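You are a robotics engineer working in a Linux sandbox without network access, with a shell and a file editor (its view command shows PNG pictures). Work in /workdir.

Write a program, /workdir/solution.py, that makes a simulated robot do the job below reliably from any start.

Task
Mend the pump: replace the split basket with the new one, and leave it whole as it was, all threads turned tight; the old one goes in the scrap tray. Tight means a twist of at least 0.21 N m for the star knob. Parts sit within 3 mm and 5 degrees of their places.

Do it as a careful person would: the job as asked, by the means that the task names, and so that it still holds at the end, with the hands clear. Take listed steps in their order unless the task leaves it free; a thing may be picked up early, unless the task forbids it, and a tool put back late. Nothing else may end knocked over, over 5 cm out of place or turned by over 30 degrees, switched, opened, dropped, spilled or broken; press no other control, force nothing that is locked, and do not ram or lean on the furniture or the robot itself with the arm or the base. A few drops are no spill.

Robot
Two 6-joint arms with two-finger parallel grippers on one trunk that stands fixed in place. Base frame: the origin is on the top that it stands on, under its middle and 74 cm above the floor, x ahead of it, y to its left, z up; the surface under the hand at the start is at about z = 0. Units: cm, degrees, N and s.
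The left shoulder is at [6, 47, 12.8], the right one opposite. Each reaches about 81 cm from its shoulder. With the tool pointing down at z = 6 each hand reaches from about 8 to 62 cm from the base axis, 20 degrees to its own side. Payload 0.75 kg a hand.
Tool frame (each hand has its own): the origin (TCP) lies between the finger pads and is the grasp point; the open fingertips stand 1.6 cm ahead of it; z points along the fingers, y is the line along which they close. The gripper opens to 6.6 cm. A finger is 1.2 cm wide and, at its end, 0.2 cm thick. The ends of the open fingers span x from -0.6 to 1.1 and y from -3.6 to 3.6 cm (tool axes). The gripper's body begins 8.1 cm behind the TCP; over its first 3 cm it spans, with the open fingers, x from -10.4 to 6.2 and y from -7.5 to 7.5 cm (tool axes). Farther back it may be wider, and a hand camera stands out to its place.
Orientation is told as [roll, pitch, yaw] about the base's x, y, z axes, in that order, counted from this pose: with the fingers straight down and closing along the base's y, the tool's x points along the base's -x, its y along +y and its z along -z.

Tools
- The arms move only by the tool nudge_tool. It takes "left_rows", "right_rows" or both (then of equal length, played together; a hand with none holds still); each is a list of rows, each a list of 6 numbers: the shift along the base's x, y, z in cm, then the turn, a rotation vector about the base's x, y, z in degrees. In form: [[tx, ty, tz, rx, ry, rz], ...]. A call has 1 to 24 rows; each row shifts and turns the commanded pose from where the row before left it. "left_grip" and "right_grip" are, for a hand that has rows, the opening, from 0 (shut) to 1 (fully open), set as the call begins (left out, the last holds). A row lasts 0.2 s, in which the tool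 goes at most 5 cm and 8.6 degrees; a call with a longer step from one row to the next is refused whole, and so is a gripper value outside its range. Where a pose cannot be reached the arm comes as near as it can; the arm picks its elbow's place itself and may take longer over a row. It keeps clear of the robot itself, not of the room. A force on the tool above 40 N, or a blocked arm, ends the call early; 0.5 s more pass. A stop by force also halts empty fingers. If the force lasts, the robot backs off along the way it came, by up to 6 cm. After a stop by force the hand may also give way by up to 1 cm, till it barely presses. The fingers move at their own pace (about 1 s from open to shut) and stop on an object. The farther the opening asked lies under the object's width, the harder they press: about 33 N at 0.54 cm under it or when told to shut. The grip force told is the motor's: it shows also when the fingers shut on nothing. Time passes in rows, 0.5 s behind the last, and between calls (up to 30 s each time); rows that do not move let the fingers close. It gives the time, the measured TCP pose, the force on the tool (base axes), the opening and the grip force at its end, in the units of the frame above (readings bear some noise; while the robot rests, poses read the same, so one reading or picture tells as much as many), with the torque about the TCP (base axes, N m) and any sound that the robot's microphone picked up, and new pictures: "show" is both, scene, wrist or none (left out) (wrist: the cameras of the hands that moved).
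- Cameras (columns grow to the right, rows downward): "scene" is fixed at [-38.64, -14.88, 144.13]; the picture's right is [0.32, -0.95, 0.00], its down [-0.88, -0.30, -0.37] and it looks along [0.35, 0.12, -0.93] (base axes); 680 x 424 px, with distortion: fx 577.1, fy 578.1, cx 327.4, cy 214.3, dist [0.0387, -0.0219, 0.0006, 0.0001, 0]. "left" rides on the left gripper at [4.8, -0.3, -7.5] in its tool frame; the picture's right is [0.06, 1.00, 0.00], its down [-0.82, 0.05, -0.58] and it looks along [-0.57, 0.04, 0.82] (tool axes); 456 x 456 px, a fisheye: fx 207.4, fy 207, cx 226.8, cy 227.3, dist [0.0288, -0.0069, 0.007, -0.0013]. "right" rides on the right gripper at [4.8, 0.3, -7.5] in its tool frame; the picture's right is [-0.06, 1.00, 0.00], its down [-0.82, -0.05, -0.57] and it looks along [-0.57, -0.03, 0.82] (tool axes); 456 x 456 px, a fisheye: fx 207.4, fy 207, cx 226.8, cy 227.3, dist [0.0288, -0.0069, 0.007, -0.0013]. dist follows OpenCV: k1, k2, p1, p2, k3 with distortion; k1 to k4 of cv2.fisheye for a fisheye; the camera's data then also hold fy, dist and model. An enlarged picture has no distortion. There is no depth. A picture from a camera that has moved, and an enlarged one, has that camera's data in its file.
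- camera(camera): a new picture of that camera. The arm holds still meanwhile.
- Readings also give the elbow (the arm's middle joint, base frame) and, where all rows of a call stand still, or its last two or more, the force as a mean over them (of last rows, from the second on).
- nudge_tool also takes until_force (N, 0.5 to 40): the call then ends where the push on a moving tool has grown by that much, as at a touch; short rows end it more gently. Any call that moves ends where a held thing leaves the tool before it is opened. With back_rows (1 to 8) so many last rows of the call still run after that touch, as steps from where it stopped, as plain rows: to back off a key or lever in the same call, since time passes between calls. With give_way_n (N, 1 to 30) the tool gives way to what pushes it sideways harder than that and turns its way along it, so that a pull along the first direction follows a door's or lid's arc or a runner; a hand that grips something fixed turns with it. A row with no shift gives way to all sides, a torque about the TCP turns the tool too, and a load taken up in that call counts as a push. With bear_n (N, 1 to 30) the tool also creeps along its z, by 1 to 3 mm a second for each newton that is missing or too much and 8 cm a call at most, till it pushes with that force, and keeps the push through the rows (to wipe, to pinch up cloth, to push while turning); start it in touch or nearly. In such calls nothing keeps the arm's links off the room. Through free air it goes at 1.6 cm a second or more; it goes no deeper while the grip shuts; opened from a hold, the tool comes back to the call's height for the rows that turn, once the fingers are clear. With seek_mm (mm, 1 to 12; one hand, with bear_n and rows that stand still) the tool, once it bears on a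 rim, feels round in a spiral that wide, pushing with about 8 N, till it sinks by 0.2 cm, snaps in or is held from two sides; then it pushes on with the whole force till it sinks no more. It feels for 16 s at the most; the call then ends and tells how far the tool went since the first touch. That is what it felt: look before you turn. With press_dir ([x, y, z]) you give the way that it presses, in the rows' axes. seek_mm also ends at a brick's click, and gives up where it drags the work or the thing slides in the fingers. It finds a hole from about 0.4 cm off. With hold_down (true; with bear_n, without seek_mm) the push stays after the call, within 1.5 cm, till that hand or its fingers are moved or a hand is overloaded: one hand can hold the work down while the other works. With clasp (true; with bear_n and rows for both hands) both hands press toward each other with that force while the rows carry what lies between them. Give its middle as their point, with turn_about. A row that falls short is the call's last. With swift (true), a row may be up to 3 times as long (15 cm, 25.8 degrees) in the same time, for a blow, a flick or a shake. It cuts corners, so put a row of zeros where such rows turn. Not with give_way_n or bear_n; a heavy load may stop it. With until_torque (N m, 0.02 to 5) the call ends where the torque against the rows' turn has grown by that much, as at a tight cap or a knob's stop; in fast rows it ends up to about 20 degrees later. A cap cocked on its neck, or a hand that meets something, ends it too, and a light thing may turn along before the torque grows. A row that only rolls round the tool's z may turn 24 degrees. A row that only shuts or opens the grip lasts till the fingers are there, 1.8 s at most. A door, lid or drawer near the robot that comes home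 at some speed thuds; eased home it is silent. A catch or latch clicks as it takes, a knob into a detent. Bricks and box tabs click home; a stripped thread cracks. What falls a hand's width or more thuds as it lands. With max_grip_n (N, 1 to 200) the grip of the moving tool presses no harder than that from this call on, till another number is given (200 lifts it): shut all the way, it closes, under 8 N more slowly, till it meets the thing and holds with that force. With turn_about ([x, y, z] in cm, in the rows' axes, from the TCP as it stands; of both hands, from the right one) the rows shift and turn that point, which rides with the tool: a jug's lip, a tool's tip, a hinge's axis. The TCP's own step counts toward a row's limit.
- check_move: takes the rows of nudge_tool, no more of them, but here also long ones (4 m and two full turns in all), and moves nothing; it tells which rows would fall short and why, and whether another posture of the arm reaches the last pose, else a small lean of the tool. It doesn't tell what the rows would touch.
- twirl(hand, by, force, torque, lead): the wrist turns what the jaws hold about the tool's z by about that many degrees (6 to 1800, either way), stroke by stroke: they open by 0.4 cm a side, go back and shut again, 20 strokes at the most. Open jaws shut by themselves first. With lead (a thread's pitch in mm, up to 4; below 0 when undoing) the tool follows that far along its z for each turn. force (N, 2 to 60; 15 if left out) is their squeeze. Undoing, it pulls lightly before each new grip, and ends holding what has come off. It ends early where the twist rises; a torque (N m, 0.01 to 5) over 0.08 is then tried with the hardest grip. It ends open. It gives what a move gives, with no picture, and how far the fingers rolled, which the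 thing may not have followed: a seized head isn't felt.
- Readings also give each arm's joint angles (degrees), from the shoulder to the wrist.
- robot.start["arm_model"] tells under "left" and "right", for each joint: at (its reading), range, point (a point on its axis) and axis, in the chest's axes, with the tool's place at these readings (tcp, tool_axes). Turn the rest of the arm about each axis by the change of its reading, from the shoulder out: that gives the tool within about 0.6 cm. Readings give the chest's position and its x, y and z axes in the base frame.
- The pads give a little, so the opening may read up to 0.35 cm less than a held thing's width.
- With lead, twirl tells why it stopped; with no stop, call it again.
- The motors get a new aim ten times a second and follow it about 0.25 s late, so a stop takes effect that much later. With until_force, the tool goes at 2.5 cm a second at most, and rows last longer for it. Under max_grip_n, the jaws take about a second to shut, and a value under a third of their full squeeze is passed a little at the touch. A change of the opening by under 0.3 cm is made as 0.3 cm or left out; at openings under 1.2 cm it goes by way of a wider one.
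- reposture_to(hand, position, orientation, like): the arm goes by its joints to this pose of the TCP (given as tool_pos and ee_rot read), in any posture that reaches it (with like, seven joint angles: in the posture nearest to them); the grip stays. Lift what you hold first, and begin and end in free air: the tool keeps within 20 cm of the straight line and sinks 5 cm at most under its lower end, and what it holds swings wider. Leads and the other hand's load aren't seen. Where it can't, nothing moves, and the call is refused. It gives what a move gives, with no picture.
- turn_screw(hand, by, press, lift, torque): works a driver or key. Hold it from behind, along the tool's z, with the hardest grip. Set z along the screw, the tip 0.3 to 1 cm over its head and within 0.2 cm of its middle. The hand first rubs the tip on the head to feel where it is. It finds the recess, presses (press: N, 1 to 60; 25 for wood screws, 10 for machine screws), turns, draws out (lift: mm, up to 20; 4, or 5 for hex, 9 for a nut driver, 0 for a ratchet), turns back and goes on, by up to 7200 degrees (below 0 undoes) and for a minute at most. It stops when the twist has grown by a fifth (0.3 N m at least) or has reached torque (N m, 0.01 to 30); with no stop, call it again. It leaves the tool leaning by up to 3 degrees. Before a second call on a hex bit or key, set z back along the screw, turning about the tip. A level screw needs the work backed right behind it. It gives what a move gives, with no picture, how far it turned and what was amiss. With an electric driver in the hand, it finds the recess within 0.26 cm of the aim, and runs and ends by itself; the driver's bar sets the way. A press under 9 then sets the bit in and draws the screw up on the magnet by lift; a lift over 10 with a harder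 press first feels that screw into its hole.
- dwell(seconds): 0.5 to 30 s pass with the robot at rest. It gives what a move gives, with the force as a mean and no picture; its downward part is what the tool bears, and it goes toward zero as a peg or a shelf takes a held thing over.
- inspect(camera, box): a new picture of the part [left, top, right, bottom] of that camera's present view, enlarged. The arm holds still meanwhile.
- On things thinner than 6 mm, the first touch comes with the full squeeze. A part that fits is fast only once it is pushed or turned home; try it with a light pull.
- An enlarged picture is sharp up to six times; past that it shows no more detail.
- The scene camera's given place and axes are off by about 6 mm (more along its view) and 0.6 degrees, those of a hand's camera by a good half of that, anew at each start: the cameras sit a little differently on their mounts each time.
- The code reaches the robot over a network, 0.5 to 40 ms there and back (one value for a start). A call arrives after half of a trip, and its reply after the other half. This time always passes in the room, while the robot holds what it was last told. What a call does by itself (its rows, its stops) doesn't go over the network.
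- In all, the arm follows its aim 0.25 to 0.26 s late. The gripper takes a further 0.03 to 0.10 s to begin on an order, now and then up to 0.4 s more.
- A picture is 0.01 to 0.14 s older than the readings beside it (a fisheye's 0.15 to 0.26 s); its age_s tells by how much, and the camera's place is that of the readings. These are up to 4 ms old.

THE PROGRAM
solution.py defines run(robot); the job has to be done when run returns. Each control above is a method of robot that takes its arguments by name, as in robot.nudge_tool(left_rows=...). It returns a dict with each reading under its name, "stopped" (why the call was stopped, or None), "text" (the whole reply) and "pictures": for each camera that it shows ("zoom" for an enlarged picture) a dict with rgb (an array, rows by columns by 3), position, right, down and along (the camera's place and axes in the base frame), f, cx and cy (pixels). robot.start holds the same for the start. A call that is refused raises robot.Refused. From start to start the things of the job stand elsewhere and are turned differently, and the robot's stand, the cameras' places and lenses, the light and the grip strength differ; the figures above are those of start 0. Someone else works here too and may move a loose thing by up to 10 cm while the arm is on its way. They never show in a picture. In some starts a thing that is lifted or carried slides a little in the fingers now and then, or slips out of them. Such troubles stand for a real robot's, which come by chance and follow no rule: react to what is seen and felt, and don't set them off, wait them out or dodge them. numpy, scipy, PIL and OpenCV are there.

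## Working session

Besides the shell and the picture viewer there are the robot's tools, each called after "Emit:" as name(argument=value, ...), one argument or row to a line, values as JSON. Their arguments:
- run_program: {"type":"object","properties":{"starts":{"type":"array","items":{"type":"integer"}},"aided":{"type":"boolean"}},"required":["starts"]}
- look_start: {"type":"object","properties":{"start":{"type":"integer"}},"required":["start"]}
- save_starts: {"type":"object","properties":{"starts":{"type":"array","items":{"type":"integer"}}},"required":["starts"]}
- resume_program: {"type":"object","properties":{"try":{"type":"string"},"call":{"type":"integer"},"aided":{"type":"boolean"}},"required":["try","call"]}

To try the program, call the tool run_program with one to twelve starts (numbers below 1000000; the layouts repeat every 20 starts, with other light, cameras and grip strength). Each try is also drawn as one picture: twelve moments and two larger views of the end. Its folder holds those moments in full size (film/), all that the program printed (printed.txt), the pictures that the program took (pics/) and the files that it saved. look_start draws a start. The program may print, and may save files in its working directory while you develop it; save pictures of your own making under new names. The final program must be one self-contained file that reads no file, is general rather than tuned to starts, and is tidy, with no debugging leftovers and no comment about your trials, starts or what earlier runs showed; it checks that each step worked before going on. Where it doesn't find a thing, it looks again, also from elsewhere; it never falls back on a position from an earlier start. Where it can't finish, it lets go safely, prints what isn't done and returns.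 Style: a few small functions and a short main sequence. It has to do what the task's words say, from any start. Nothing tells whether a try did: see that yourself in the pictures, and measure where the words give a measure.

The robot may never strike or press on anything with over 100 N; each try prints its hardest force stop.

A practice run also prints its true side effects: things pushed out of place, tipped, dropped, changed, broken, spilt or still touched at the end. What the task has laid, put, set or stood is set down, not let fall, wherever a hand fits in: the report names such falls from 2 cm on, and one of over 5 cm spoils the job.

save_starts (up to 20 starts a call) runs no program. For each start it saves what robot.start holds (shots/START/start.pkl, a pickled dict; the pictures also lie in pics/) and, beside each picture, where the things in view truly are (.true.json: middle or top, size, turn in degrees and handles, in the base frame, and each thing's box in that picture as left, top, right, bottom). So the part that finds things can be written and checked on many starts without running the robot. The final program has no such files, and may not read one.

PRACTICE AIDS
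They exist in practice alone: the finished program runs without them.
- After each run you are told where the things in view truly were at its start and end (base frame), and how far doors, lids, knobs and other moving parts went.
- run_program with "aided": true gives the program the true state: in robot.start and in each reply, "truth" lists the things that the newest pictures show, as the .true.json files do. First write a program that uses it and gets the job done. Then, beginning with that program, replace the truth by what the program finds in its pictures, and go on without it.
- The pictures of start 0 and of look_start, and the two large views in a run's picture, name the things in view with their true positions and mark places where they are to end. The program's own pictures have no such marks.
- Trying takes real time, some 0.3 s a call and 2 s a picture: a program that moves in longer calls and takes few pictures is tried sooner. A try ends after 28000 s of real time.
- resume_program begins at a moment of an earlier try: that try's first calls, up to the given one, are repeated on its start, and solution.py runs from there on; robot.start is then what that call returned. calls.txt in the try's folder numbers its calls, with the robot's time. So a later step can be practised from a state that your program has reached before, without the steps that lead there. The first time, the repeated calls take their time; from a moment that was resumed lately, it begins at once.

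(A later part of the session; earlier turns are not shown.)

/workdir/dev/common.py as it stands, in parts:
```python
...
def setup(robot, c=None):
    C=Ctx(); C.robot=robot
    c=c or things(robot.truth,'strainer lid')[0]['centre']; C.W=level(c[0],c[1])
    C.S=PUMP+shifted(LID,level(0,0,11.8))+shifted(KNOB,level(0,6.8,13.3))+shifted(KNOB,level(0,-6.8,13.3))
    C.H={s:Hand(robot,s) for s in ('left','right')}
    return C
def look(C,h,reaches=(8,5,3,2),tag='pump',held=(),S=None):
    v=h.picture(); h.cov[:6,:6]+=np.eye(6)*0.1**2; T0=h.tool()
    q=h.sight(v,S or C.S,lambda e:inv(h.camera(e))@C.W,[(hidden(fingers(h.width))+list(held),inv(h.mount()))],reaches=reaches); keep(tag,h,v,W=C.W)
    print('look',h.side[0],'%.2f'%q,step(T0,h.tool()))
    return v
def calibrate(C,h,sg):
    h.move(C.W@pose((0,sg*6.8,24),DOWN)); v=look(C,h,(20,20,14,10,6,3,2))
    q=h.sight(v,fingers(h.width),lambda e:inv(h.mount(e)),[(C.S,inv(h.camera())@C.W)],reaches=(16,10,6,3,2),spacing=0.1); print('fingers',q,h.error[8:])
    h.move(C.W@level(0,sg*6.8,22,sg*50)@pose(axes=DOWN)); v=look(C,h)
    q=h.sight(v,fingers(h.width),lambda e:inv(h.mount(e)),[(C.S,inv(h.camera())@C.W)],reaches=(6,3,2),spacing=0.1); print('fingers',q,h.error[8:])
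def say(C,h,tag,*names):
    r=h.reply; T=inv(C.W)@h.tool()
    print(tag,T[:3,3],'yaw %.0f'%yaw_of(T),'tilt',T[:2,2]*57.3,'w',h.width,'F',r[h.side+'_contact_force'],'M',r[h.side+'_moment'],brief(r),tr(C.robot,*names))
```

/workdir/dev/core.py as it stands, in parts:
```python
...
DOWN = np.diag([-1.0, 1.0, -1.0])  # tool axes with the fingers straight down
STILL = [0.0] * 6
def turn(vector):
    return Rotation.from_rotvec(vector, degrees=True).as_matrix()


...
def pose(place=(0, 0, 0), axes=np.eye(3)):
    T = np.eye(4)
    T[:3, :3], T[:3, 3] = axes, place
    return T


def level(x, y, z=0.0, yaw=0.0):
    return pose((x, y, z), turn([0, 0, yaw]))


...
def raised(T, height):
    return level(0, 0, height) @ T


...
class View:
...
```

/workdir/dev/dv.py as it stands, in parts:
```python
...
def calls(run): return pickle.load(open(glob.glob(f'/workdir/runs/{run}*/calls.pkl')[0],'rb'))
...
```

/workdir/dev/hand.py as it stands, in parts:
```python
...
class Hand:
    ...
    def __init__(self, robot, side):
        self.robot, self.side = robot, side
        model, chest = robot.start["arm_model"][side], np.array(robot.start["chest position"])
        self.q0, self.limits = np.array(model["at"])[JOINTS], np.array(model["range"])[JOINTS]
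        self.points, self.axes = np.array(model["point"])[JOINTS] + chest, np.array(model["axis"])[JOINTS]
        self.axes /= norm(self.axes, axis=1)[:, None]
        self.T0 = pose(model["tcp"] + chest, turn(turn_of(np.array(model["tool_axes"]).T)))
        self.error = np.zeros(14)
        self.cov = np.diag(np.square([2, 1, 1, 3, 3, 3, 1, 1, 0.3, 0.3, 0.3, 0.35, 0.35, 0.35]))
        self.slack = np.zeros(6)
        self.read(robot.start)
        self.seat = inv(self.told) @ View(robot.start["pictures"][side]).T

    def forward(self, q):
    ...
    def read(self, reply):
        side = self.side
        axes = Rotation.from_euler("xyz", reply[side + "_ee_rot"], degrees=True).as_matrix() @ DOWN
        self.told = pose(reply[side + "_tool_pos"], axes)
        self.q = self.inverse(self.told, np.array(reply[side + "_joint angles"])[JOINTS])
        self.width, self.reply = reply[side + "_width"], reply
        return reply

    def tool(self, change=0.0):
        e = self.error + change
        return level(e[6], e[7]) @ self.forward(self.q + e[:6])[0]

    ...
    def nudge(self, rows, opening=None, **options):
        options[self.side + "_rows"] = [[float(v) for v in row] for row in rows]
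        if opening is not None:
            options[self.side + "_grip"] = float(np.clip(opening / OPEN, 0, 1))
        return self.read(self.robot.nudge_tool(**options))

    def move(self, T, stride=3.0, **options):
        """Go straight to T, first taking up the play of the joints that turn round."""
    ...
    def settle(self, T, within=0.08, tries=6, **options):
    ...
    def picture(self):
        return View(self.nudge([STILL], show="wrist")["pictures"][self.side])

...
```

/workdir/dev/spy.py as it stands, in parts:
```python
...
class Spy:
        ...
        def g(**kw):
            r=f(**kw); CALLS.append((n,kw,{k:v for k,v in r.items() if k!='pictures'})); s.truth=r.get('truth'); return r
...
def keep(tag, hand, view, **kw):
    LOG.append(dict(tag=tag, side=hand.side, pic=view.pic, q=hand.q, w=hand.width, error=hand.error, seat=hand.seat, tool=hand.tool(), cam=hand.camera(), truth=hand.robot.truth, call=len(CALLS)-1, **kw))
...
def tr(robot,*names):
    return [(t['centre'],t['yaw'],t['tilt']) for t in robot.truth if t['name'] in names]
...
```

```bash
cd /workdir; cat runs/012_start1/printed.txt | cut -c1-700; cat runs/012_start1/calls.txt | cut -c1-200 | tail -40; ls runs/012_start1 runs/012_start1/*/
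```

```text
look l 0.97 [-0.46 -0.7   0.29 -1.3  -4.17  0.24]
fingers 0.9772727272727273 [ 0.32  0.2  -0.17 -0.11  0.09  0.  ]
look l 0.96 [ 0.03  0.03 -0.02  0.08  0.07 -0.02]
fingers 0.9272727272727272 [ 0.31  0.19 -0.17 -0.16  0.1  -0.01]
look l 0.94 [ 0.01 -0.03  0.02 -0.    0.01  0.01]
look l 0.92 [-0.   -0.07 -0.   -0.02  0.02  0.01]
at [-0.08  6.76 16.81] yaw -0 tilt [ 0.11 -0.18] w 4.41 F [4.4, -11.1, 2.7] M [0.02, -0.02, -0.1] time_s: 20.2 [([16.0, 5.8, 15.1], -90.0, 0), ([16.0, -7.8, 15.1], -90.0, 0)]
tw [-0.05  6.85 16.9 ] yaw 102 tilt [-0.41 -0.44] w 6.59 F [2.2, -3.8, 1.7] M [-0.03, -0.08, -0.12] time_s: 88.7 | fingers rolled: -99.0 | strokes: 4 [([16.0, 5.8, 15.1], 6.0, 0), ([16.0, -7.8, 15.1], -90.0, 0)]
tw [-0.08  6.87 16.69] yaw 102 tilt [-1.02  0.16] w 6.59 F [0.0, -1.9, 1.6] M [0.08, -0.03, -0.11] time_s: 152.7 | fingers rolled: -3.0 | strokes: 3 [([16.0, 5.8, 15.1], 7.0, 0), ([16.0, -7.8, 15.1], -90.0, 0)]
tw [-0.06  6.88 16.76] yaw 102 tilt [-1.96  0.28] w 6.59 F [1.6, -4.5, 2.1] M [0.06, -0.03, -0.14] time_s: 216.3 | fingers rolled: -3.0 | strokes: 3 [([16.0, 5.8, 15.1], 7.0, 0), ([16.0, -7.8, 15.1], -90.0, 0)]
tw [-0.1   7.07 16.1 ] yaw 103 tilt [-2.62  0.41] w 6.57 F [0.6, -4.6, 1.4] M [0.12, -0.03, -0.11] time_s: 282.2 | fingers rolled: -3.0 | strokes: 3 [([16.0, 5.8, 15.1], 9.0, 0), ([16.0, -7.8, 15.1], -90.0, 0)]
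tw [-0.11  7.21 15.61] yaw 104 tilt [-3.74  0.86] w 6.59 F [1.0, -2.2, 1.7] M [0.04, -0.07, -0.1] time_s: 350.3 | fingers rolled: -3.0 | strokes: 3 [([16.0, 5.8, 15.1], 11.0, 0), ([16.0, -7.8, 15.1], -90.0, 0)]
tw [-0.17  7.23 15.67] yaw 104 tilt [-4.86  1.3 ] w 6.59 F [2.2, -5.3, 1.9] M [0.06, -0.04, -0.13] time_s: 420.9 | fingers rolled: -3.0 | strokes: 3 [([16.0, 5.8, 15.1], 13.0, 0), ([16.0, -7.8, 15.1], -90.0, 0)]
tw [-0.15  7.32 15.71] yaw 105 tilt [-5.56  1.61] w 2.6 F [0.7, -5.3, 4.2] M [0.11, 0.0, 0.01] time_s: 454.3 | fingers rolled: -3.0 | strokes: 3 | stopped: the arm has no room for the strokes [([16.0, 5.8, 15.1], 14.0, 0), ([16.0, -7.8, 15.1], -90.0, 0)]
end [-0.15  7.32 15.71] yaw 105 tilt [-5.56  1.61] w 2.6 F [-1.3, 2.0, 0.6] M [-0.19, 0.0, -0.01] time_s: 455.6 [([16.0, 5.8, 15.1], 14.0, 0), ([16.0, -7.8, 15.1], -90.0, 0)]
end [-0.08  7.41 15.73] yaw 105 tilt [-6.01  2.75] w 2.58 F [-5.6, 9.3, -28.4] M [-0.51, 0.14, -0.02] time_s: 457.2 [([16.0, 5.9, 15.1], 14.0, 0), ([16.0, -7.7, 15.1], -90.0, 0)]
1 2.2 s nudge_tool
2 3.7 s nudge_tool
3 4.4 s nudge_tool
4 7.4 s nudge_tool
5 8.1 s nudge_tool
6 10.8 s nudge_tool
7 11.6 s nudge_tool
8 12.3 s nudge_tool
9 13.0 s nudge_tool
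10 13.8 s nudge_tool
11 14.5 s nudge_tool
12 15.2 s nudge_tool
13 16.5 s nudge_tool
14 17.2 s nudge_tool
15 17.9 s nudge_tool
16 18.7 s nudge_tool
17 19.4 s nudge_tool
18 20.2 s nudge_tool
19 88.7 s twirl
20 152.7 s twirl
21 216.3 s twirl
22 282.2 s twirl
23 350.3 s twirl
24 420.9 s twirl
25 454.3 s twirl
26 455.6 s nudge_tool
27 456.5 s nudge_tool
28 457.2 s nudge_tool
29 457.3 s inspect
runs/012_start1:
calls.pkl
calls.txt
film
film.png
log.pkl
pics
printed.txt
solution.py

runs/012_start1/film/:
00_0s.png
01_7s.png
02_13s.png
03_19s.png
04_89s.png
05_153s.png
06_216s.png
07_282s.png
08_350s.png
09_421s.png
10_454s.png
11_457s.png

runs/012_start1/pics/:
000_left.json
000_left.png
000_right.json
000_right.png
000_scene.json
000_scene.png
003_left.json
003_left.png
006_left.json
006_left.png
014_left.json
014_left.png
021_left.json
021_left.png
036_left.json
036_left.png
038_left.json
038_left.png
039_zoom.json
039_zoom.png
```

```bash
cd /workdir; python3 -c "
import pickle,numpy as np
C=pickle.load(open('runs/012_start1/calls.pkl','rb'))
print(C[0][2]['arm_model']['left']['range'])
for i,(n,kw,r) in enumerate(C):
    if i>=17: print(i,n,{k:v for k,v in kw.items() if 'rows' not in k},r['left_joint angles'],r['left_grasp_force'])
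print(C[19][2]['text'])
print(C[20][2]['text'])
"
```

```text
[[-175.0, 175.0], [-104.0, 70.0], [0.0, 0.0], [2.0, 178.0], [-175.0, 175.0], [-105.0, 126.0], [-175.0, 175.0]]
17 nudge_tool {} [73.7, 12.7, 0.0, 84.8, 3.7, 84.4, 73.8] 0.4
18 nudge_tool {'show': 'wrist'} [73.7, 12.7, 0.0, 84.9, 3.7, 84.3, 73.8] 0.0
19 twirl {'hand': 'left', 'by': -120, 'lead': -1.0, 'torque': 0.8, 'force': 20} [73.5, 12.5, 0.0, 85.0, 4.1, 84.3, 175.0] 0.0
20 twirl {'hand': 'left', 'by': -360, 'lead': -1.0, 'torque': 0.8, 'force': 20} [73.3, 13.0, 0.0, 84.7, 4.6, 84.8, 175.1] 0.1
21 twirl {'hand': 'left', 'by': -360, 'lead': -1.0, 'torque': 0.8, 'force': 20} [72.8, 13.2, 0.0, 84.3, 5.5, 85.4, 175.0] 0.1
22 twirl {'hand': 'left', 'by': -360, 'lead': -1.0, 'torque': 0.8, 'force': 20} [72.5, 13.2, 0.0, 85.5, 6.1, 84.5, 175.1] 0.0
23 twirl {'hand': 'left', 'by': -360, 'lead': -1.0, 'torque': 0.8, 'force': 20} [72.0, 13.6, 0.0, 85.9, 7.0, 84.4, 175.1] 0.0
24 twirl {'hand': 'left', 'by': -360, 'lead': -1.0, 'torque': 0.8, 'force': 20} [71.6, 14.0, 0.0, 85.3, 8.0, 85.5, 175.2] 0.1
25 twirl {'hand': 'left', 'by': -360, 'lead': -1.0, 'torque': 0.8, 'force': 20} [71.3, 14.2, 0.0, 85.1, 8.6, 86.1, 175.2] 18.3
26 nudge_tool {'show': 'wrist'} [71.3, 14.2, 0.0, 85.1, 8.6, 86.1, 175.2] 33.2
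27 nudge_tool {} [71.2, 14.8, 0.0, 84.2, 8.6, 87.4, 175.2] 33.2
28 nudge_tool {'show': 'wrist'} [71.2, 14.9, 0.0, 84.1, 8.6, 87.6, 175.2] 31.8Traceback (most recent call last):
  File "<string>", line 6, in <module>
    if i>=17: print(i,n,{k:v for k,v in kw.items() if 'rows' not in k},r['left_joint angles'],r['left_grasp_force'])
                                                                       ~^^^^^^^^^^^^^^^^^^^^^
KeyError: 'left_joint angles'
```

View /workdir/runs/012_start1/film.png

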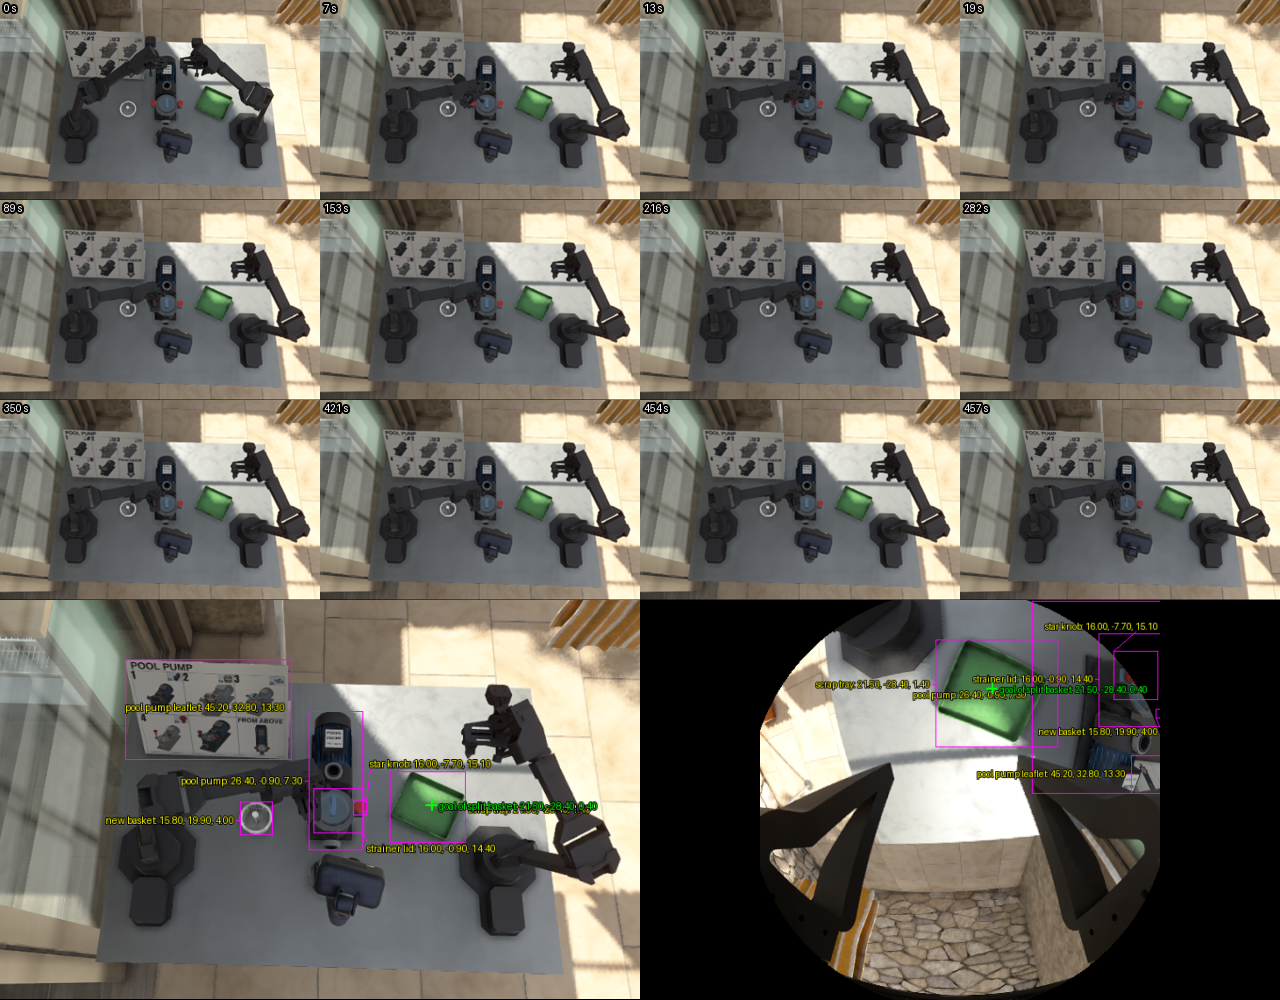

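```bash
cd /workdir/dev; cat > e7.py <<'EOF'
def roll(h, by, rise=0.0, pace=24, **o):
    n=int(np.ceil(abs(by)/pace)); z=-h.told[:3,2]
    return h.nudge([np.r_[z*rise/n, z*by/n]]*n, **o)
def main(robot):
    C=setup(robot); h=C.H['left']; W=C.W; g=C.H['right']
    g.move(pose((26,-35,30),DOWN))
    calibrate(C,h,1)
    A=W@level(0,6.8,0,-60)
    h.settle(A@pose((0,0,20),DOWN),opening=4.4); look(C,h)
    h.settle(A@pose((0,0,17.1),DOWN)); say(C,h,'at','star knob'); print(h.q)
    for i in range(6):
        h.read(robot.twirl(hand='left',by=-360,lead=-1.25,force=20)); say(C,h,'tw','star knob'); print(h.q)
        if h.width<3.6: break
    keep('x',h,h.picture())
    h.move(raised(h.tool(),3)); keep('x',h,h.picture()); say(C,h,'end','star knob')
    keep('z',h,View(robot.inspect(camera='left',box=[170,130,280,240])['pictures']['zoom']))
    h.move(raised(h.tool(),6)); h.move(pose((22,30,36),DOWN))
    h=g; h.read(robot.dwell(seconds=0.5))
    calibrate(C,h,-1)
    A=W@level(0,-6.8,0,0)
    h.settle(A@pose((0,0,20),DOWN),opening=4.4); look(C,h)
    h.settle(A@pose((0,0,17.1),DOWN)); say(C,h,'at','star knob'); print(h.q)
    for i in range(3):
        roll(h,-120 if i==0 else -180); say(C,h,'back','star knob'); print(h.q)
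        h.nudge([STILL],opening=0); say(C,h,'grip','star knob')
        roll(h,30,pace=8); say(C,h,'turn','star knob')
        roll(h,150); say(C,h,'turn','star knob')
        h.nudge([STILL],opening=4.4)
EOF
cat core.py hand.py shapes.py spy.py common.py e7.py > ../solution.py
```

```text
(no output)
```

Emit:
run_program(
  starts=[1],
  aided=true,
)

```text
start 1: the program ran to its end; ended at 291 s after 58 calls; force stops 2, the hardest at 40 N; side effects: poolpump knob1 is still touched; picture: runs/013_start1/film.png
truly, at the start (base frame, cm): new basket middle [15.8, 19.9, 4.0], turned -2.0 degrees; strainer lid middle [16.0, -1.0, 14.4], turned -90.0 degrees; star knob middle [16.0, 5.8, 15.1], turned -90.0 degrees; star knob middle [16.0, -7.8, 15.1], turned -90.0 degrees; poolpump scrap top [21.5, -28.4, 0.4], turned -115.0 degrees; pool pump middle [26.4, -1.0, 7.3], turned -90.0 degrees; scrap tray middle [21.5, -28.4, 1.4], turned -115.0 degrees; pool pump leaflet middle [45.2, 32.8, 13.3], turned -91.0 degrees
truly, at the end (base frame, cm): new basket middle [15.8, 19.9, 4.0], turned -2.0 degrees; strainer lid middle [16.3, 0.8, 14.4], turned -94.0 degrees; star knob middle [16.8, 7.6, 15.1], turned 43.0 degrees; star knob middle [15.9, -6.0, 15.2], turned -52.0 degrees; poolpump scrap top [21.5, -28.4, 0.4], turned -115.0 degrees; pool pump middle [26.7, 0.1, 7.3], turned -94.0 degrees; scrap tray middle [21.5, -28.4, 1.4], turned -115.0 degrees; pool pump leaflet middle [45.2, 32.8, 13.3], turned -91.0 degrees
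2, the hardest at 40 N [([16.8, 7.6, 15.1], 43.0, 0), ([15.9, -5.9, 15.1], 45.0, 0)]
back [ 0.26 -7.26 17.51] yaw -93 tilt [ 0.09 -5.97] w 4.43 F [-2.4, -9.6, -1.8] M [0.03, -0.09, 0.09] time_s: 278.6 | right hand out of reach, approached as far as the arm can: row 7 (row 7: joint 6 at its end (1 is at the shoulder); short by 0.1 cm and 18.0 degrees) | stops so far: 2, the hardest at 40 N [([16.8, 7.6, 15.1], 43.0, 0), ([15.9, -5.9, 15.1], 46.0, 0)]
[ 78.02  16.21  79.06  -2.89  89.05 174.94]
grip [-0.07 -7.2  17.5 ] yaw -93 tilt [-0.22 -6.04] w 2.93 F [-2.5, -10.5, -0.7] M [0.21, -0.07, 0.1] time_s: 279.8 | stops so far: 2, the hardest at 40 N [([16.8, 7.6, 15.1], 43.0, 0), ([15.9, -5.9, 15.1], 46.0, 0)]
turn [ 0.16 -7.18 17.5 ] yaw -64 tilt [-0.1 -5.9] w 2.89 F [-2.1, -6.0, -1.0] M [0.2, -0.61, -0.16] time_s: 281.1 | stops so far: 2, the hardest at 40 N [([16.8, 7.6, 15.1], 43.0, 0), ([15.9, -5.9, 15.1], 78.0, 0)]
turn [ 0.4  -6.41 17.51] yaw 43 tilt [-1.05 -5.7 ] w 2.85 F [0.5, 2.1, -0.8] M [0.55, -0.24, -0.17] time_s: 282.8 | right hand out of reach, approached as far as the arm can: row 6 (row 6: the arm would meet the other arm; short by 0.0 cm and 21.0 degrees) | stops so far: 2, the hardest at 40 N [([16.8, 7.6, 15.1], 43.0, 0), ([15.9, -5.9, 15.2], -171.0, 0)]
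back [ 0.2  -7.32 17.61] yaw -93 tilt [-1.05 -9.81] w 4.45 F [-2.7, -9.0, -4.2] M [0.11, -0.13, 0.13] time_s: 285.7 | right hand out of reach, approached as far as the arm can: row 7 (row 7: joint 6 at its end (1 is at the shoulder); short by 0.2 cm and 20.0 degrees) | stops so far: 2, the hardest at 40 N [([16.8, 7.6, 15.1], 43.0, 0), ([15.9, -5.9, 15.2], -177.0, 0)]
[ 77.97  18.92  75.21  -2.64  94.23 174.79]
grip [-0.03 -7.24 17.6 ] yaw -93 tilt [-1.23 -9.79] w 2.98 F [-2.6, -5.4, -0.6] M [0.1, 0.06, 0.14] time_s: 286.8 | stops so far: 2, the hardest at 40 N [([16.8, 7.6, 15.1], 43.0, 0), ([15.9, -5.9, 15.2], -178.0, 0)]
turn [ 0.27 -7.22 17.61] yaw -65 tilt [-1.06 -9.54] w 2.89 F [-3.2, -3.5, 0.6] M [-0.1, -0.91, -0.16] time_s: 288.2 | stops so far: 2, the hardest at 40 N [([16.8, 7.6, 15.1], 43.0, 0), ([15.9, -5.9, 15.2], -156.0, 0)]
turn [ 0.6  -6.24 17.7 ] yaw 41 tilt [-1.98 -8.85] w 2.87 F [1.3, 3.3, -1.0] M [0.69, -0.08, -0.22] time_s: 289.9 | right hand out of reach, approached as far as the arm can: row 6 (row 6: the arm would meet the other arm; short by 0.1 cm and 21.0 degrees) | stops so far: 2, the hardest at 40 N [([16.8, 7.6, 15.1], 43.0, 0), ([15.9, -6.0, 15.2], -52.0, 0)]
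```

```bash
cd /workdir; cat runs/013_start1/printed.txt | cut -c1-420 | head -40
```

```text
look l 0.97 [-0.47 -0.71  0.3  -1.32 -4.17  0.24]
fingers 0.9770114942528736 [ 0.32  0.2  -0.17 -0.11  0.09  0.  ]
look l 0.95 [ 0.03  0.01 -0.03  0.04  0.04 -0.  ]
fingers 0.9818181818181818 [ 0.31  0.2  -0.17 -0.13  0.12  0.  ]
look l 0.92 [ 0.01 -0.04  0.03 -0.04  0.03  0.02]
at [ 0.11  6.67 17.  ] yaw -60 tilt [0.23 0.05] w 4.41 F [3.7, -11.3, 1.5] M [0.03, 0.06, 0.02] time_s: 22.0 [([16.0, 5.8, 15.1], -90.0, 0), ([16.0, -7.8, 15.1], -90.0, 0)]
[73.61 13.24 83.75  3.47 85.3  13.59]
tw [-0.04  6.88 16.62] yaw 101 tilt [0.03 0.07] w 6.59 F [0.5, -1.3, 0.3] M [-0.06, -0.11, 0.06] time_s: 96.2 | fingers rolled: -143.0 | strokes: 5 [([16.0, 5.8, 15.1], 50.0, 0), ([16.0, -7.8, 15.1], -90.0, 0)]
[ 73.65  12.85  85.02   3.65  84.39 174.95]
tw [-0.09  6.95 16.15] yaw 99 tilt [-0.45  0.47] w 6.59 F [0.6, -2.2, 0.6] M [-0.09, -0.06, -0.13] time_s: 161.0 | fingers rolled: -3.0 | strokes: 3 [([16.0, 5.8, 15.1], 51.0, 0), ([16.0, -7.8, 15.1], -90.0, 0)]
[ 73.52  13.18  85.48   4.02  84.11 172.56]
tw [-0.08  6.87 15.39] yaw 102 tilt [-1.24  0.84] w 6.59 F [1.0, -2.6, 2.0] M [0.08, -0.05, -0.12] time_s: 223.4 | fingers rolled: -3.0 | strokes: 3 [([16.0, 5.8, 15.1], 51.0, 0), ([16.0, -7.8, 15.1], -90.0, 0)]
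[ 73.22  13.95  85.86   4.69  83.54 174.95]
tw [-0.02  6.83 15.43] yaw 102 tilt [-1.56  0.88] w 2.89 F [-0.3, -2.5, 0.4] M [0.07, -0.27, -0.17] time_s: 247.7 | fingers rolled: -3.0 | strokes: 3 | stopped: the arm has no room for the strokes [([16.0, 5.8, 15.1], 52.0, 0), ([16.0, -7.8, 15.1], -90.0, 0)]
[ 73.02  14.11  85.55   4.98  83.8  175.03]
end [ 0.57  7.55 15.88] yaw 103 tilt [-2.34  4.26] w 2.89 F [-2.8, 16.7, -34.0] M [0.05, 0.2, -0.12] time_s: 250.1 [([16.6, 6.5, 15.6], 53.0, 2), ([16.0, -7.0, 15.1], -93.0, 2)]
look r 0.87 [ 0.87 -2.17 -0.37 -0.92  1.73  3.83]
fingers 0.7763157894736842 [ 0.37  0.19  0.38  0.02  0.2  -0.03]
look r 0.97 [-0.09  0.01  0.21 -0.01  0.21  0.02]
fingers 0.9642857142857143 [ 0.23  0.08  0.83 -0.08  0.13 -0.02]
look r 0.84 [-0.01 -0.    0.02  0.02  0.03  0.01]
at [ 0.03 -6.87 17.06] yaw -0 tilt [-0.1 -0.4] w 4.41 F [1.4, 10.7, 0.3] M [0.06, -0.08, 0.05] time_s: 270.2 | stops so far: 2, the hardest at 40 N [([16.8, 7.6, 15.1], 43.0, 0), ([15.8, -5.9, 15.1], -94.0, 0)]
[77.76 13.25 83.98 -1.43 81.75 81.4 ]
back [ 0.22 -7.36 17.3 ] yaw -93 tilt [ 1.07 -1.95] w 4.41 F [-0.4, -6.8, -3.6] M [0.02, 0.04, 0.09] time_s: 271.5 | right hand out of reach, approached as far as the arm can: row 4 (row 4: joint 6 at its end (1 is at the shoulder); short by 0.1 cm and 3.0 degrees) | stops so far: 2, the hardest at 40 N [([16.8, 7.6, 15.1], 43.0, 0), ([15.8, -5.9, 15.1], -94.0, 0)]
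[ 78.08  13.18  83.65  -2.95  83.34 174.57]
grip [-0.07 -7.27 17.3 ] yaw -93 tilt [ 0.97 -1.94] w 3.23 F [-1.7, -8.4, 0.4] M [0.12, 0.09, 0.15] time_s: 272.5 | stops so far: 2, the hardest at 40 N [([16.8, 7.6, 15.1], 43.0, 0), ([15.8, -5.9, 15.1], -94.0, 0)]
turn [ 0.18 -7.22 17.34] yaw -64 tilt [ 0.98 -1.72] w 3.23 F [-2.1, -8.6, 0.8] M [0.35, -0.63, -0.08] time_s: 273.8 | stops so far: 2, the hardest at 40 N [([16.8, 7.6, 15.1], 43.0, 0), ([15.9, -5.9, 15.1], -65.0, 0)]
turn [ 0.36 -6.47 17.37] yaw 45 tilt [-0.06 -1.97] w 3.23 F [0.7, 2.6, -1.9] M [0.46, -0.38, -0.17] time_s: 275.5 | right hand out of reach, approached as far as the arm can: row 6 (row 6: the arm would meet the other arm; short by 0.0 cm and 20.0 degrees) | stops so far: 2, the hardest at 40 N [([16.8, 7.6, 15.1], 43.0, 0), ([15.9, -5.9, 15.1], 45.0, 0)]
back [ 0.26 -7.26 17.51] yaw -93 tilt [ 0.09 -5.97] w 4.43 F [-2.4, -9.6, -1.8] M [0.03, -0.09, 0.09] time_s: 278.6 | right hand out of reach, approached as far as the arm can: row 7 (row 7: joint 6 at its end (1 is at the shoulder); short by 0.1 cm and 18.0 degrees) | stops so far: 2, the hardest at 40 N [([16.8, 7.6, 15.1], 43.0, 0), ([15.9, -5.9, 15.1], 46.0, 0)]
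[ 78.02  16.21  79.06  -2.89  89.05 174.94]
grip [-0.07 -7.2  17.5 ] yaw -93 tilt [-0.22 -6.04] w 2.93 F [-2.5, -10.5, -0.7] M [0.21, -0.07, 0.1] time_s: 279.8 | stops so far: 2, the hardest at 40 N [([16.8, 7.6, 15.1], 43.0, 0), ([15.9, -5.9, 15.1], 46.0, 0)]
turn [ 0.16 -7.18 17.5 ] yaw -64 tilt [-0.1 -5.9] w 2.89 F [-2.1, -6.0, -1.0] M [0.2, -0.61, -0.16] time_s: 281.1 | stops so far: 2, the hardest at 40 N [([16.8, 7.6, 15.1], 43.0, 0), ([15.9, -5.9, 15.1], 78.0, 0)]
turn [ 0.4  -6.41 17.51] yaw 43 tilt [-1.05 -5.7 ] w 2.85 F [0.5, 2.1, -0.8] M [0.55, -0.24, -0.17] time_s: 282.8 | right hand out of reach, approached as far as the arm can: row 6 (row 6: the arm would meet the other arm; short by 0.0 cm and 21.0 degrees) | stops so far: 2, the hardest at 40 N [([16.8, 7.6, 15.1], 43.0, 0), ([15.9, -5.9, 15.2], -171.0, 0)]
back [ 0.2  -7.32 17.61] yaw -93 tilt [-1.05 -9.81] w 4.45 F [-2.7, -9.0, -4.2] M [0.11, -0.13, 0.13] time_s: 285.7 | right hand out of reach, approached as far as the arm can: row 7 (row 7: joint 6 at its end (1 is at the shoulder); short by 0.2 cm and 20.0 degrees) | stops so far: 2, the hardest at 40 N [([16.8, 7.6, 15.1], 43.0, 0), ([15.9, -5.9, 15.2], -177.0, 0)]
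[ 77.97  18.92  75.21  -2.64  94.23 174.79]
grip [-0.03 -7.24 17.6 ] yaw -93 tilt [-1.23 -9.79] w 2.98 F [-2.6, -5.4, -0.6] M [0.1, 0.06, 0.14] time_s: 286.8 | stops so far: 2, the hardest at 40 N [([16.8, 7.6, 15.1], 43.0, 0), ([15.9, -5.9, 15.2], -178.0, 0)]
turn [ 0.27 -7.22 17.61] yaw -65 tilt [-1.06 -9.54] w 2.89 F [-3.2, -3.5, 0.6] M [-0.1, -0.91, -0.16] time_s: 288.2 | stops so far: 2, the hardest at 40 N [([16.8, 7.6, 15.1], 43.0, 0), ([15.9, -5.9, 15.2], -156.0, 0)]
turn [ 0.6  -6.24 17.7 ] yaw 41 tilt [-1.98 -8.85] w 2.87 F [1.3, 3.3, -1.0] M [0.69, -0.08, -0.22] time_s: 289.9 | right hand out of reach, approached as far as the arm can: row 6 (row 6: the arm would meet the other arm; short by 0.1 cm and 21.0 degrees) | stops so far: 2, the hardest at 40 N [([16.8, 7.6, 15.1], 43.0, 0), ([15.9, -6.0, 15.2], -52.0, 0)]
```

View /workdir/runs/013_start1/film.png

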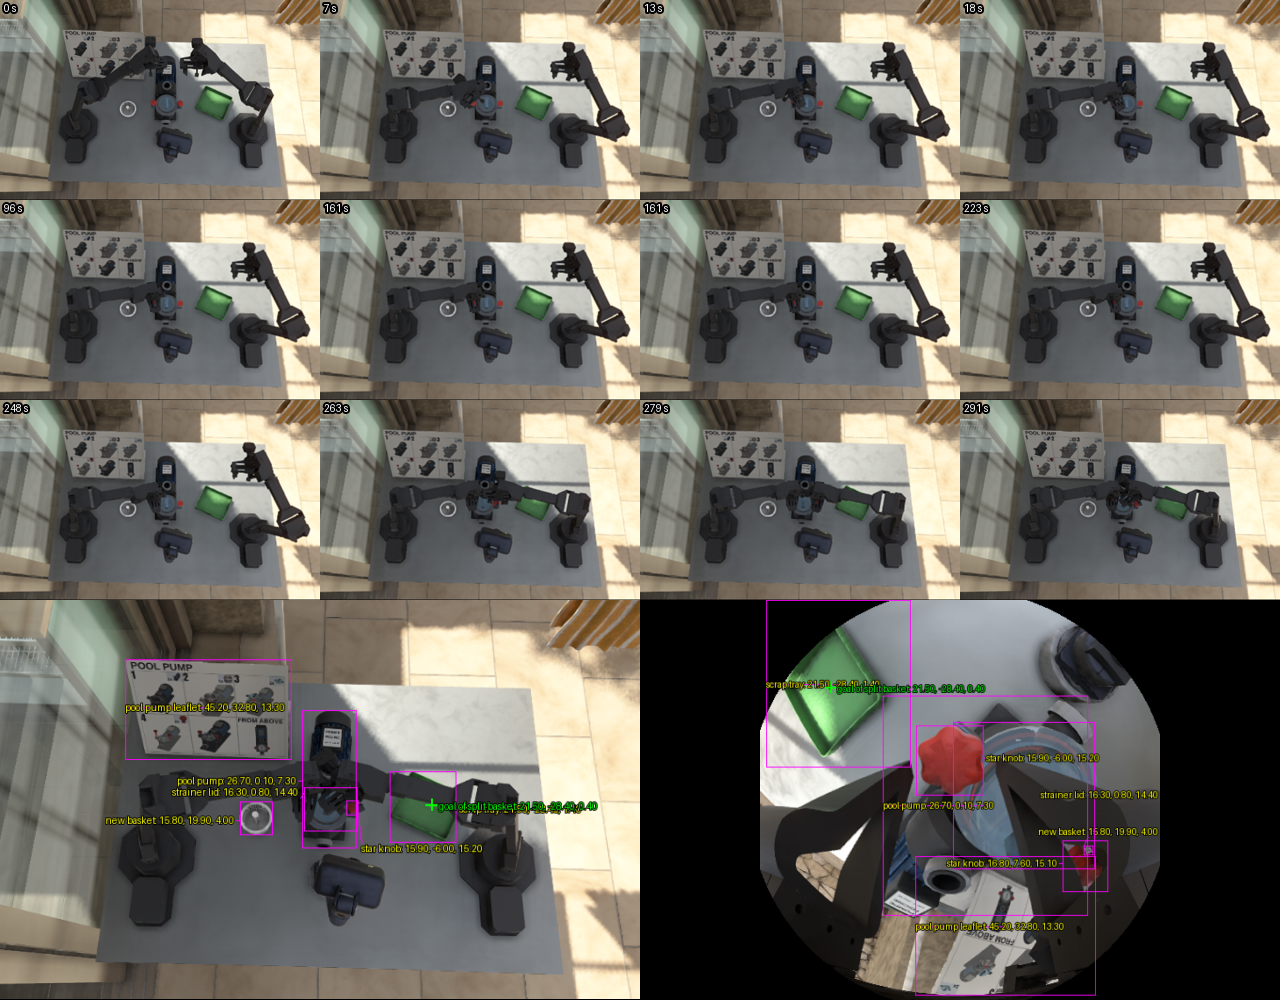

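```bash
cd /workdir/dev; python3 - <<'EOF'
s=open('hand.py').read()
s=s.replace("""        self.read(robot.start)
        self.seat""","""        self.read(robot.start)
        self.aim = DOWN
        self.seat""")
s=s.replace("""        return self.read(self.robot.nudge_tool(**options))
""","""        reply = self.read(self.robot.nudge_tool(**options))
        for row in rows:
            self.aim = turn(row[3:]) @ self.aim
        if reply["stopped"]:
            self.aim = self.told[:3, :3]
        return reply

    def roll(self, by, rise=0.0, pace=24, **options):
        \"\"\"Turn the last joint alone, anticlockwise as seen from above.\"\"\"
        n = int(np.ceil(abs(by) / pace))
        return self.nudge([np.r_[0, 0, rise / n, -self.aim[:, 2] * by / n]] * n, **options)
""")
open('hand.py','w').write(s)
EOF
cat > e8.py <<'EOF'
def main(robot):
    C=setup(robot); h=C.H['left']; W=C.W; g=C.H['right']
    g.move(pose((26,-35,30),DOWN))
    print(h.q); h.roll(-180); print(h.q); h.roll(180); print(h.q)
    calibrate(C,h,1)
    A=W@level(0,6.8,0,-120)
    h.settle(A@pose((0,0,20),DOWN),opening=4.6); look(C,h)
    z=17.1
    for i in range(24):
        h.settle(A@pose((0,0,z),DOWN),within=0.12); say(C,h,'at','star knob')
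        h.nudge([STILL],opening=0); 
        if i==0: h.roll(20,pace=5); say(C,h,'crack','star knob')
        h.roll(180-20*(i==0)); say(C,h,'turn','star knob'); z0=h.tool()[2,3]
        h.move(raised(h.tool(),0.7)); say(C,h,'pull','star knob')
        if h.tool()[2,3]-z0>0.45: break
        h.nudge([STILL],opening=4.6)
        h.roll(-180)
        z=max(t[0][2] for t in tr(robot,'star knob'))+2.0
    keep('x',h,h.picture())
    if i<23:
        h.move(raised(h.tool(),2)); keep('x',h,h.picture()); say(C,h,'end','star knob')
        keep('z',h,View(robot.inspect(camera='left',box=[150,110,300,260])['pictures']['zoom']))
EOF
cat core.py hand.py shapes.py spy.py common.py e8.py > ../solution.py
```

```text
(no output)
```

Emit:
run_program(
  starts=[1],
  aided=true,
)

```text
start 1: the program ran to its end; ended at 136 s after 107 calls; force stops 0; side effects: poolpump knob1 is still touched; picture: runs/014_start1/film.png
truly, at the start (base frame, cm): new basket middle [15.8, 19.9, 4.0], turned -2.0 degrees; strainer lid middle [16.0, -1.0, 14.4], turned -90.0 degrees; star knob middle [16.0, 5.8, 15.1], turned -90.0 degrees; star knob middle [16.0, -7.8, 15.1], turned -90.0 degrees; poolpump scrap top [21.5, -28.4, 0.4], turned -115.0 degrees; pool pump middle [26.4, -1.0, 7.3], turned -90.0 degrees; scrap tray middle [21.5, -28.4, 1.4], turned -115.0 degrees; pool pump leaflet middle [45.2, 32.8, 13.3], turned -91.0 degrees
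truly, at the end (base frame, cm): new basket middle [15.8, 19.9, 4.0], turned -2.0 degrees; strainer lid middle [16.0, -1.0, 14.4], turned -90.0 degrees; star knob middle [15.9, 5.4, 18.7], turned 90.0 degrees; star knob middle [16.0, -7.8, 15.1], turned -90.0 degrees; poolpump scrap top [21.5, -28.4, 0.4], turned -115.0 degrees; pool pump middle [26.4, -1.0, 7.3], turned -90.0 degrees; scrap tray middle [21.5, -28.4, 1.4], turned -115.0 degrees; pool pump leaflet middle [45.2, 32.8, 13.3], turned -91.0 degrees
 15.1], -90.0, 0)]
pull [ 0.04  6.91 17.83] yaw 60 tilt [-0.18  0.29] w 2.81 F [-4.0, 10.0, -20.2] M [-0.43, -0.26, -0.12] time_s: 99.2 [([16.0, 5.8, 15.6], 90.0, 0), ([16.0, -7.8, 15.1], -90.0, 0)]
at [-0.03  6.88 17.53] yaw -121 tilt [ 0.08 -0.04] w 4.62 F [0.8, -1.7, 4.4] M [0.05, 0.07, 0.12] time_s: 103.0 [([16.0, 5.8, 15.5], 90.0, 0), ([16.0, -7.8, 15.1], -90.0, 0)]
turn [-0.01  6.83 17.5 ] yaw 58 tilt [ 0.3  -0.19] w 2.81 F [0.3, 2.8, 2.7] M [0.24, 0.19, -0.12] time_s: 106.3 [([16.0, 5.8, 15.6], -91.0, 0), ([16.0, -7.8, 15.1], -90.0, 0)]
pull [-0.02  6.8  17.5 ] yaw 59 tilt [0.23 0.04] w 2.81 F [-2.1, 8.1, -19.4] M [-0.45, -0.09, -0.08] time_s: 107.0 [([16.0, 5.8, 15.6], -91.0, 0), ([16.0, -7.8, 15.1], -90.0, 0)]
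at [-0.06  6.72 17.69] yaw -121 tilt [ 0.06 -0.26] w 4.62 F [0.8, -1.6, 3.7] M [0.1, -0.02, -0.13] time_s: 110.9 [([16.0, 5.8, 15.6], -91.0, 0), ([16.0, -7.8, 15.1], -90.0, 0)]
turn [ 0.05  6.95 17.65] yaw 59 tilt [ 0.17 -0.05] w 2.81 F [0.5, -2.7, 7.9] M [-0.16, -0.48, -0.12] time_s: 114.1 [([16.0, 5.8, 15.6], 89.0, 0), ([16.0, -7.8, 15.1], -90.0, 0)]
pull [ 0.04  6.94 17.65] yaw 60 tilt [ 0.15 -0.11] w 2.81 F [-1.7, 5.2, -17.4] M [-0.48, -0.14, -0.12] time_s: 114.9 [([16.0, 5.8, 15.7], 90.0, 0), ([16.0, -7.8, 15.1], -90.0, 0)]
at [ 0.11  6.83 17.45] yaw -120 tilt [0.17 0.09] w 4.62 F [-0.3, 3.5, -4.3] M [-0.01, -0.04, -0.11] time_s: 120.4 [([16.0, 5.8, 15.6], 90.0, 0), ([16.0, -7.8, 15.1], -90.0, 0)]
turn [ 0.02  6.88 17.54] yaw 59 tilt [0.09 0.18] w 2.81 F [1.8, 1.4, 0.0] M [-0.33, 0.03, -0.07] time_s: 123.6 [([16.0, 5.8, 15.7], -90.0, 0), ([16.0, -7.8, 15.1], -90.0, 0)]
pull [ 0.02  6.88 17.54] yaw 60 tilt [0.14 0.23] w 2.81 F [-0.8, 5.0, -16.5] M [-0.4, -0.07, -0.1] time_s: 124.4 [([16.0, 5.8, 15.7], -90.0, 0), ([16.0, -7.8, 15.1], -90.0, 0)]
at [ 0.03  6.8  17.78] yaw -120 tilt [-0.11  0.01] w 4.62 F [-1.4, 5.2, -4.3] M [-0.08, -0.03, -0.1] time_s: 129.6 [([16.0, 5.8, 15.7], -90.0, 0), ([16.0, -7.8, 15.1], -90.0, 0)]
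turn [ 0.01  6.8  17.87] yaw 60 tilt [0.4  0.27] w 2.81 F [0.8, 3.7, -1.1] M [-0.02, -0.05, -0.15] time_s: 133.1 [([16.0, 5.7, 15.8], 90.0, 0), ([16.0, -7.8, 15.1], -90.0, 0)]
pull [-0.09  6.65 18.59] yaw 60 tilt [0.39 0.03] w 2.81 F [1.0, 2.2, -4.9] M [-0.07, -0.1, -0.09] time_s: 133.8 [([15.9, 5.6, 16.5], 90.0, 0), ([16.0, -7.8, 15.1], -90.0, 0)]
end [-0.05  6.43 20.81] yaw 60 tilt [ 0.41 -0.32] w 2.81 F [-0.7, 3.4, -4.1] M [-0.06, -0.11, 0.04] time_s: 136.1 [([15.9, 5.4, 18.7], 90.0, 0), ([16.0, -7.8, 15.1], -90.0, 0)]
```

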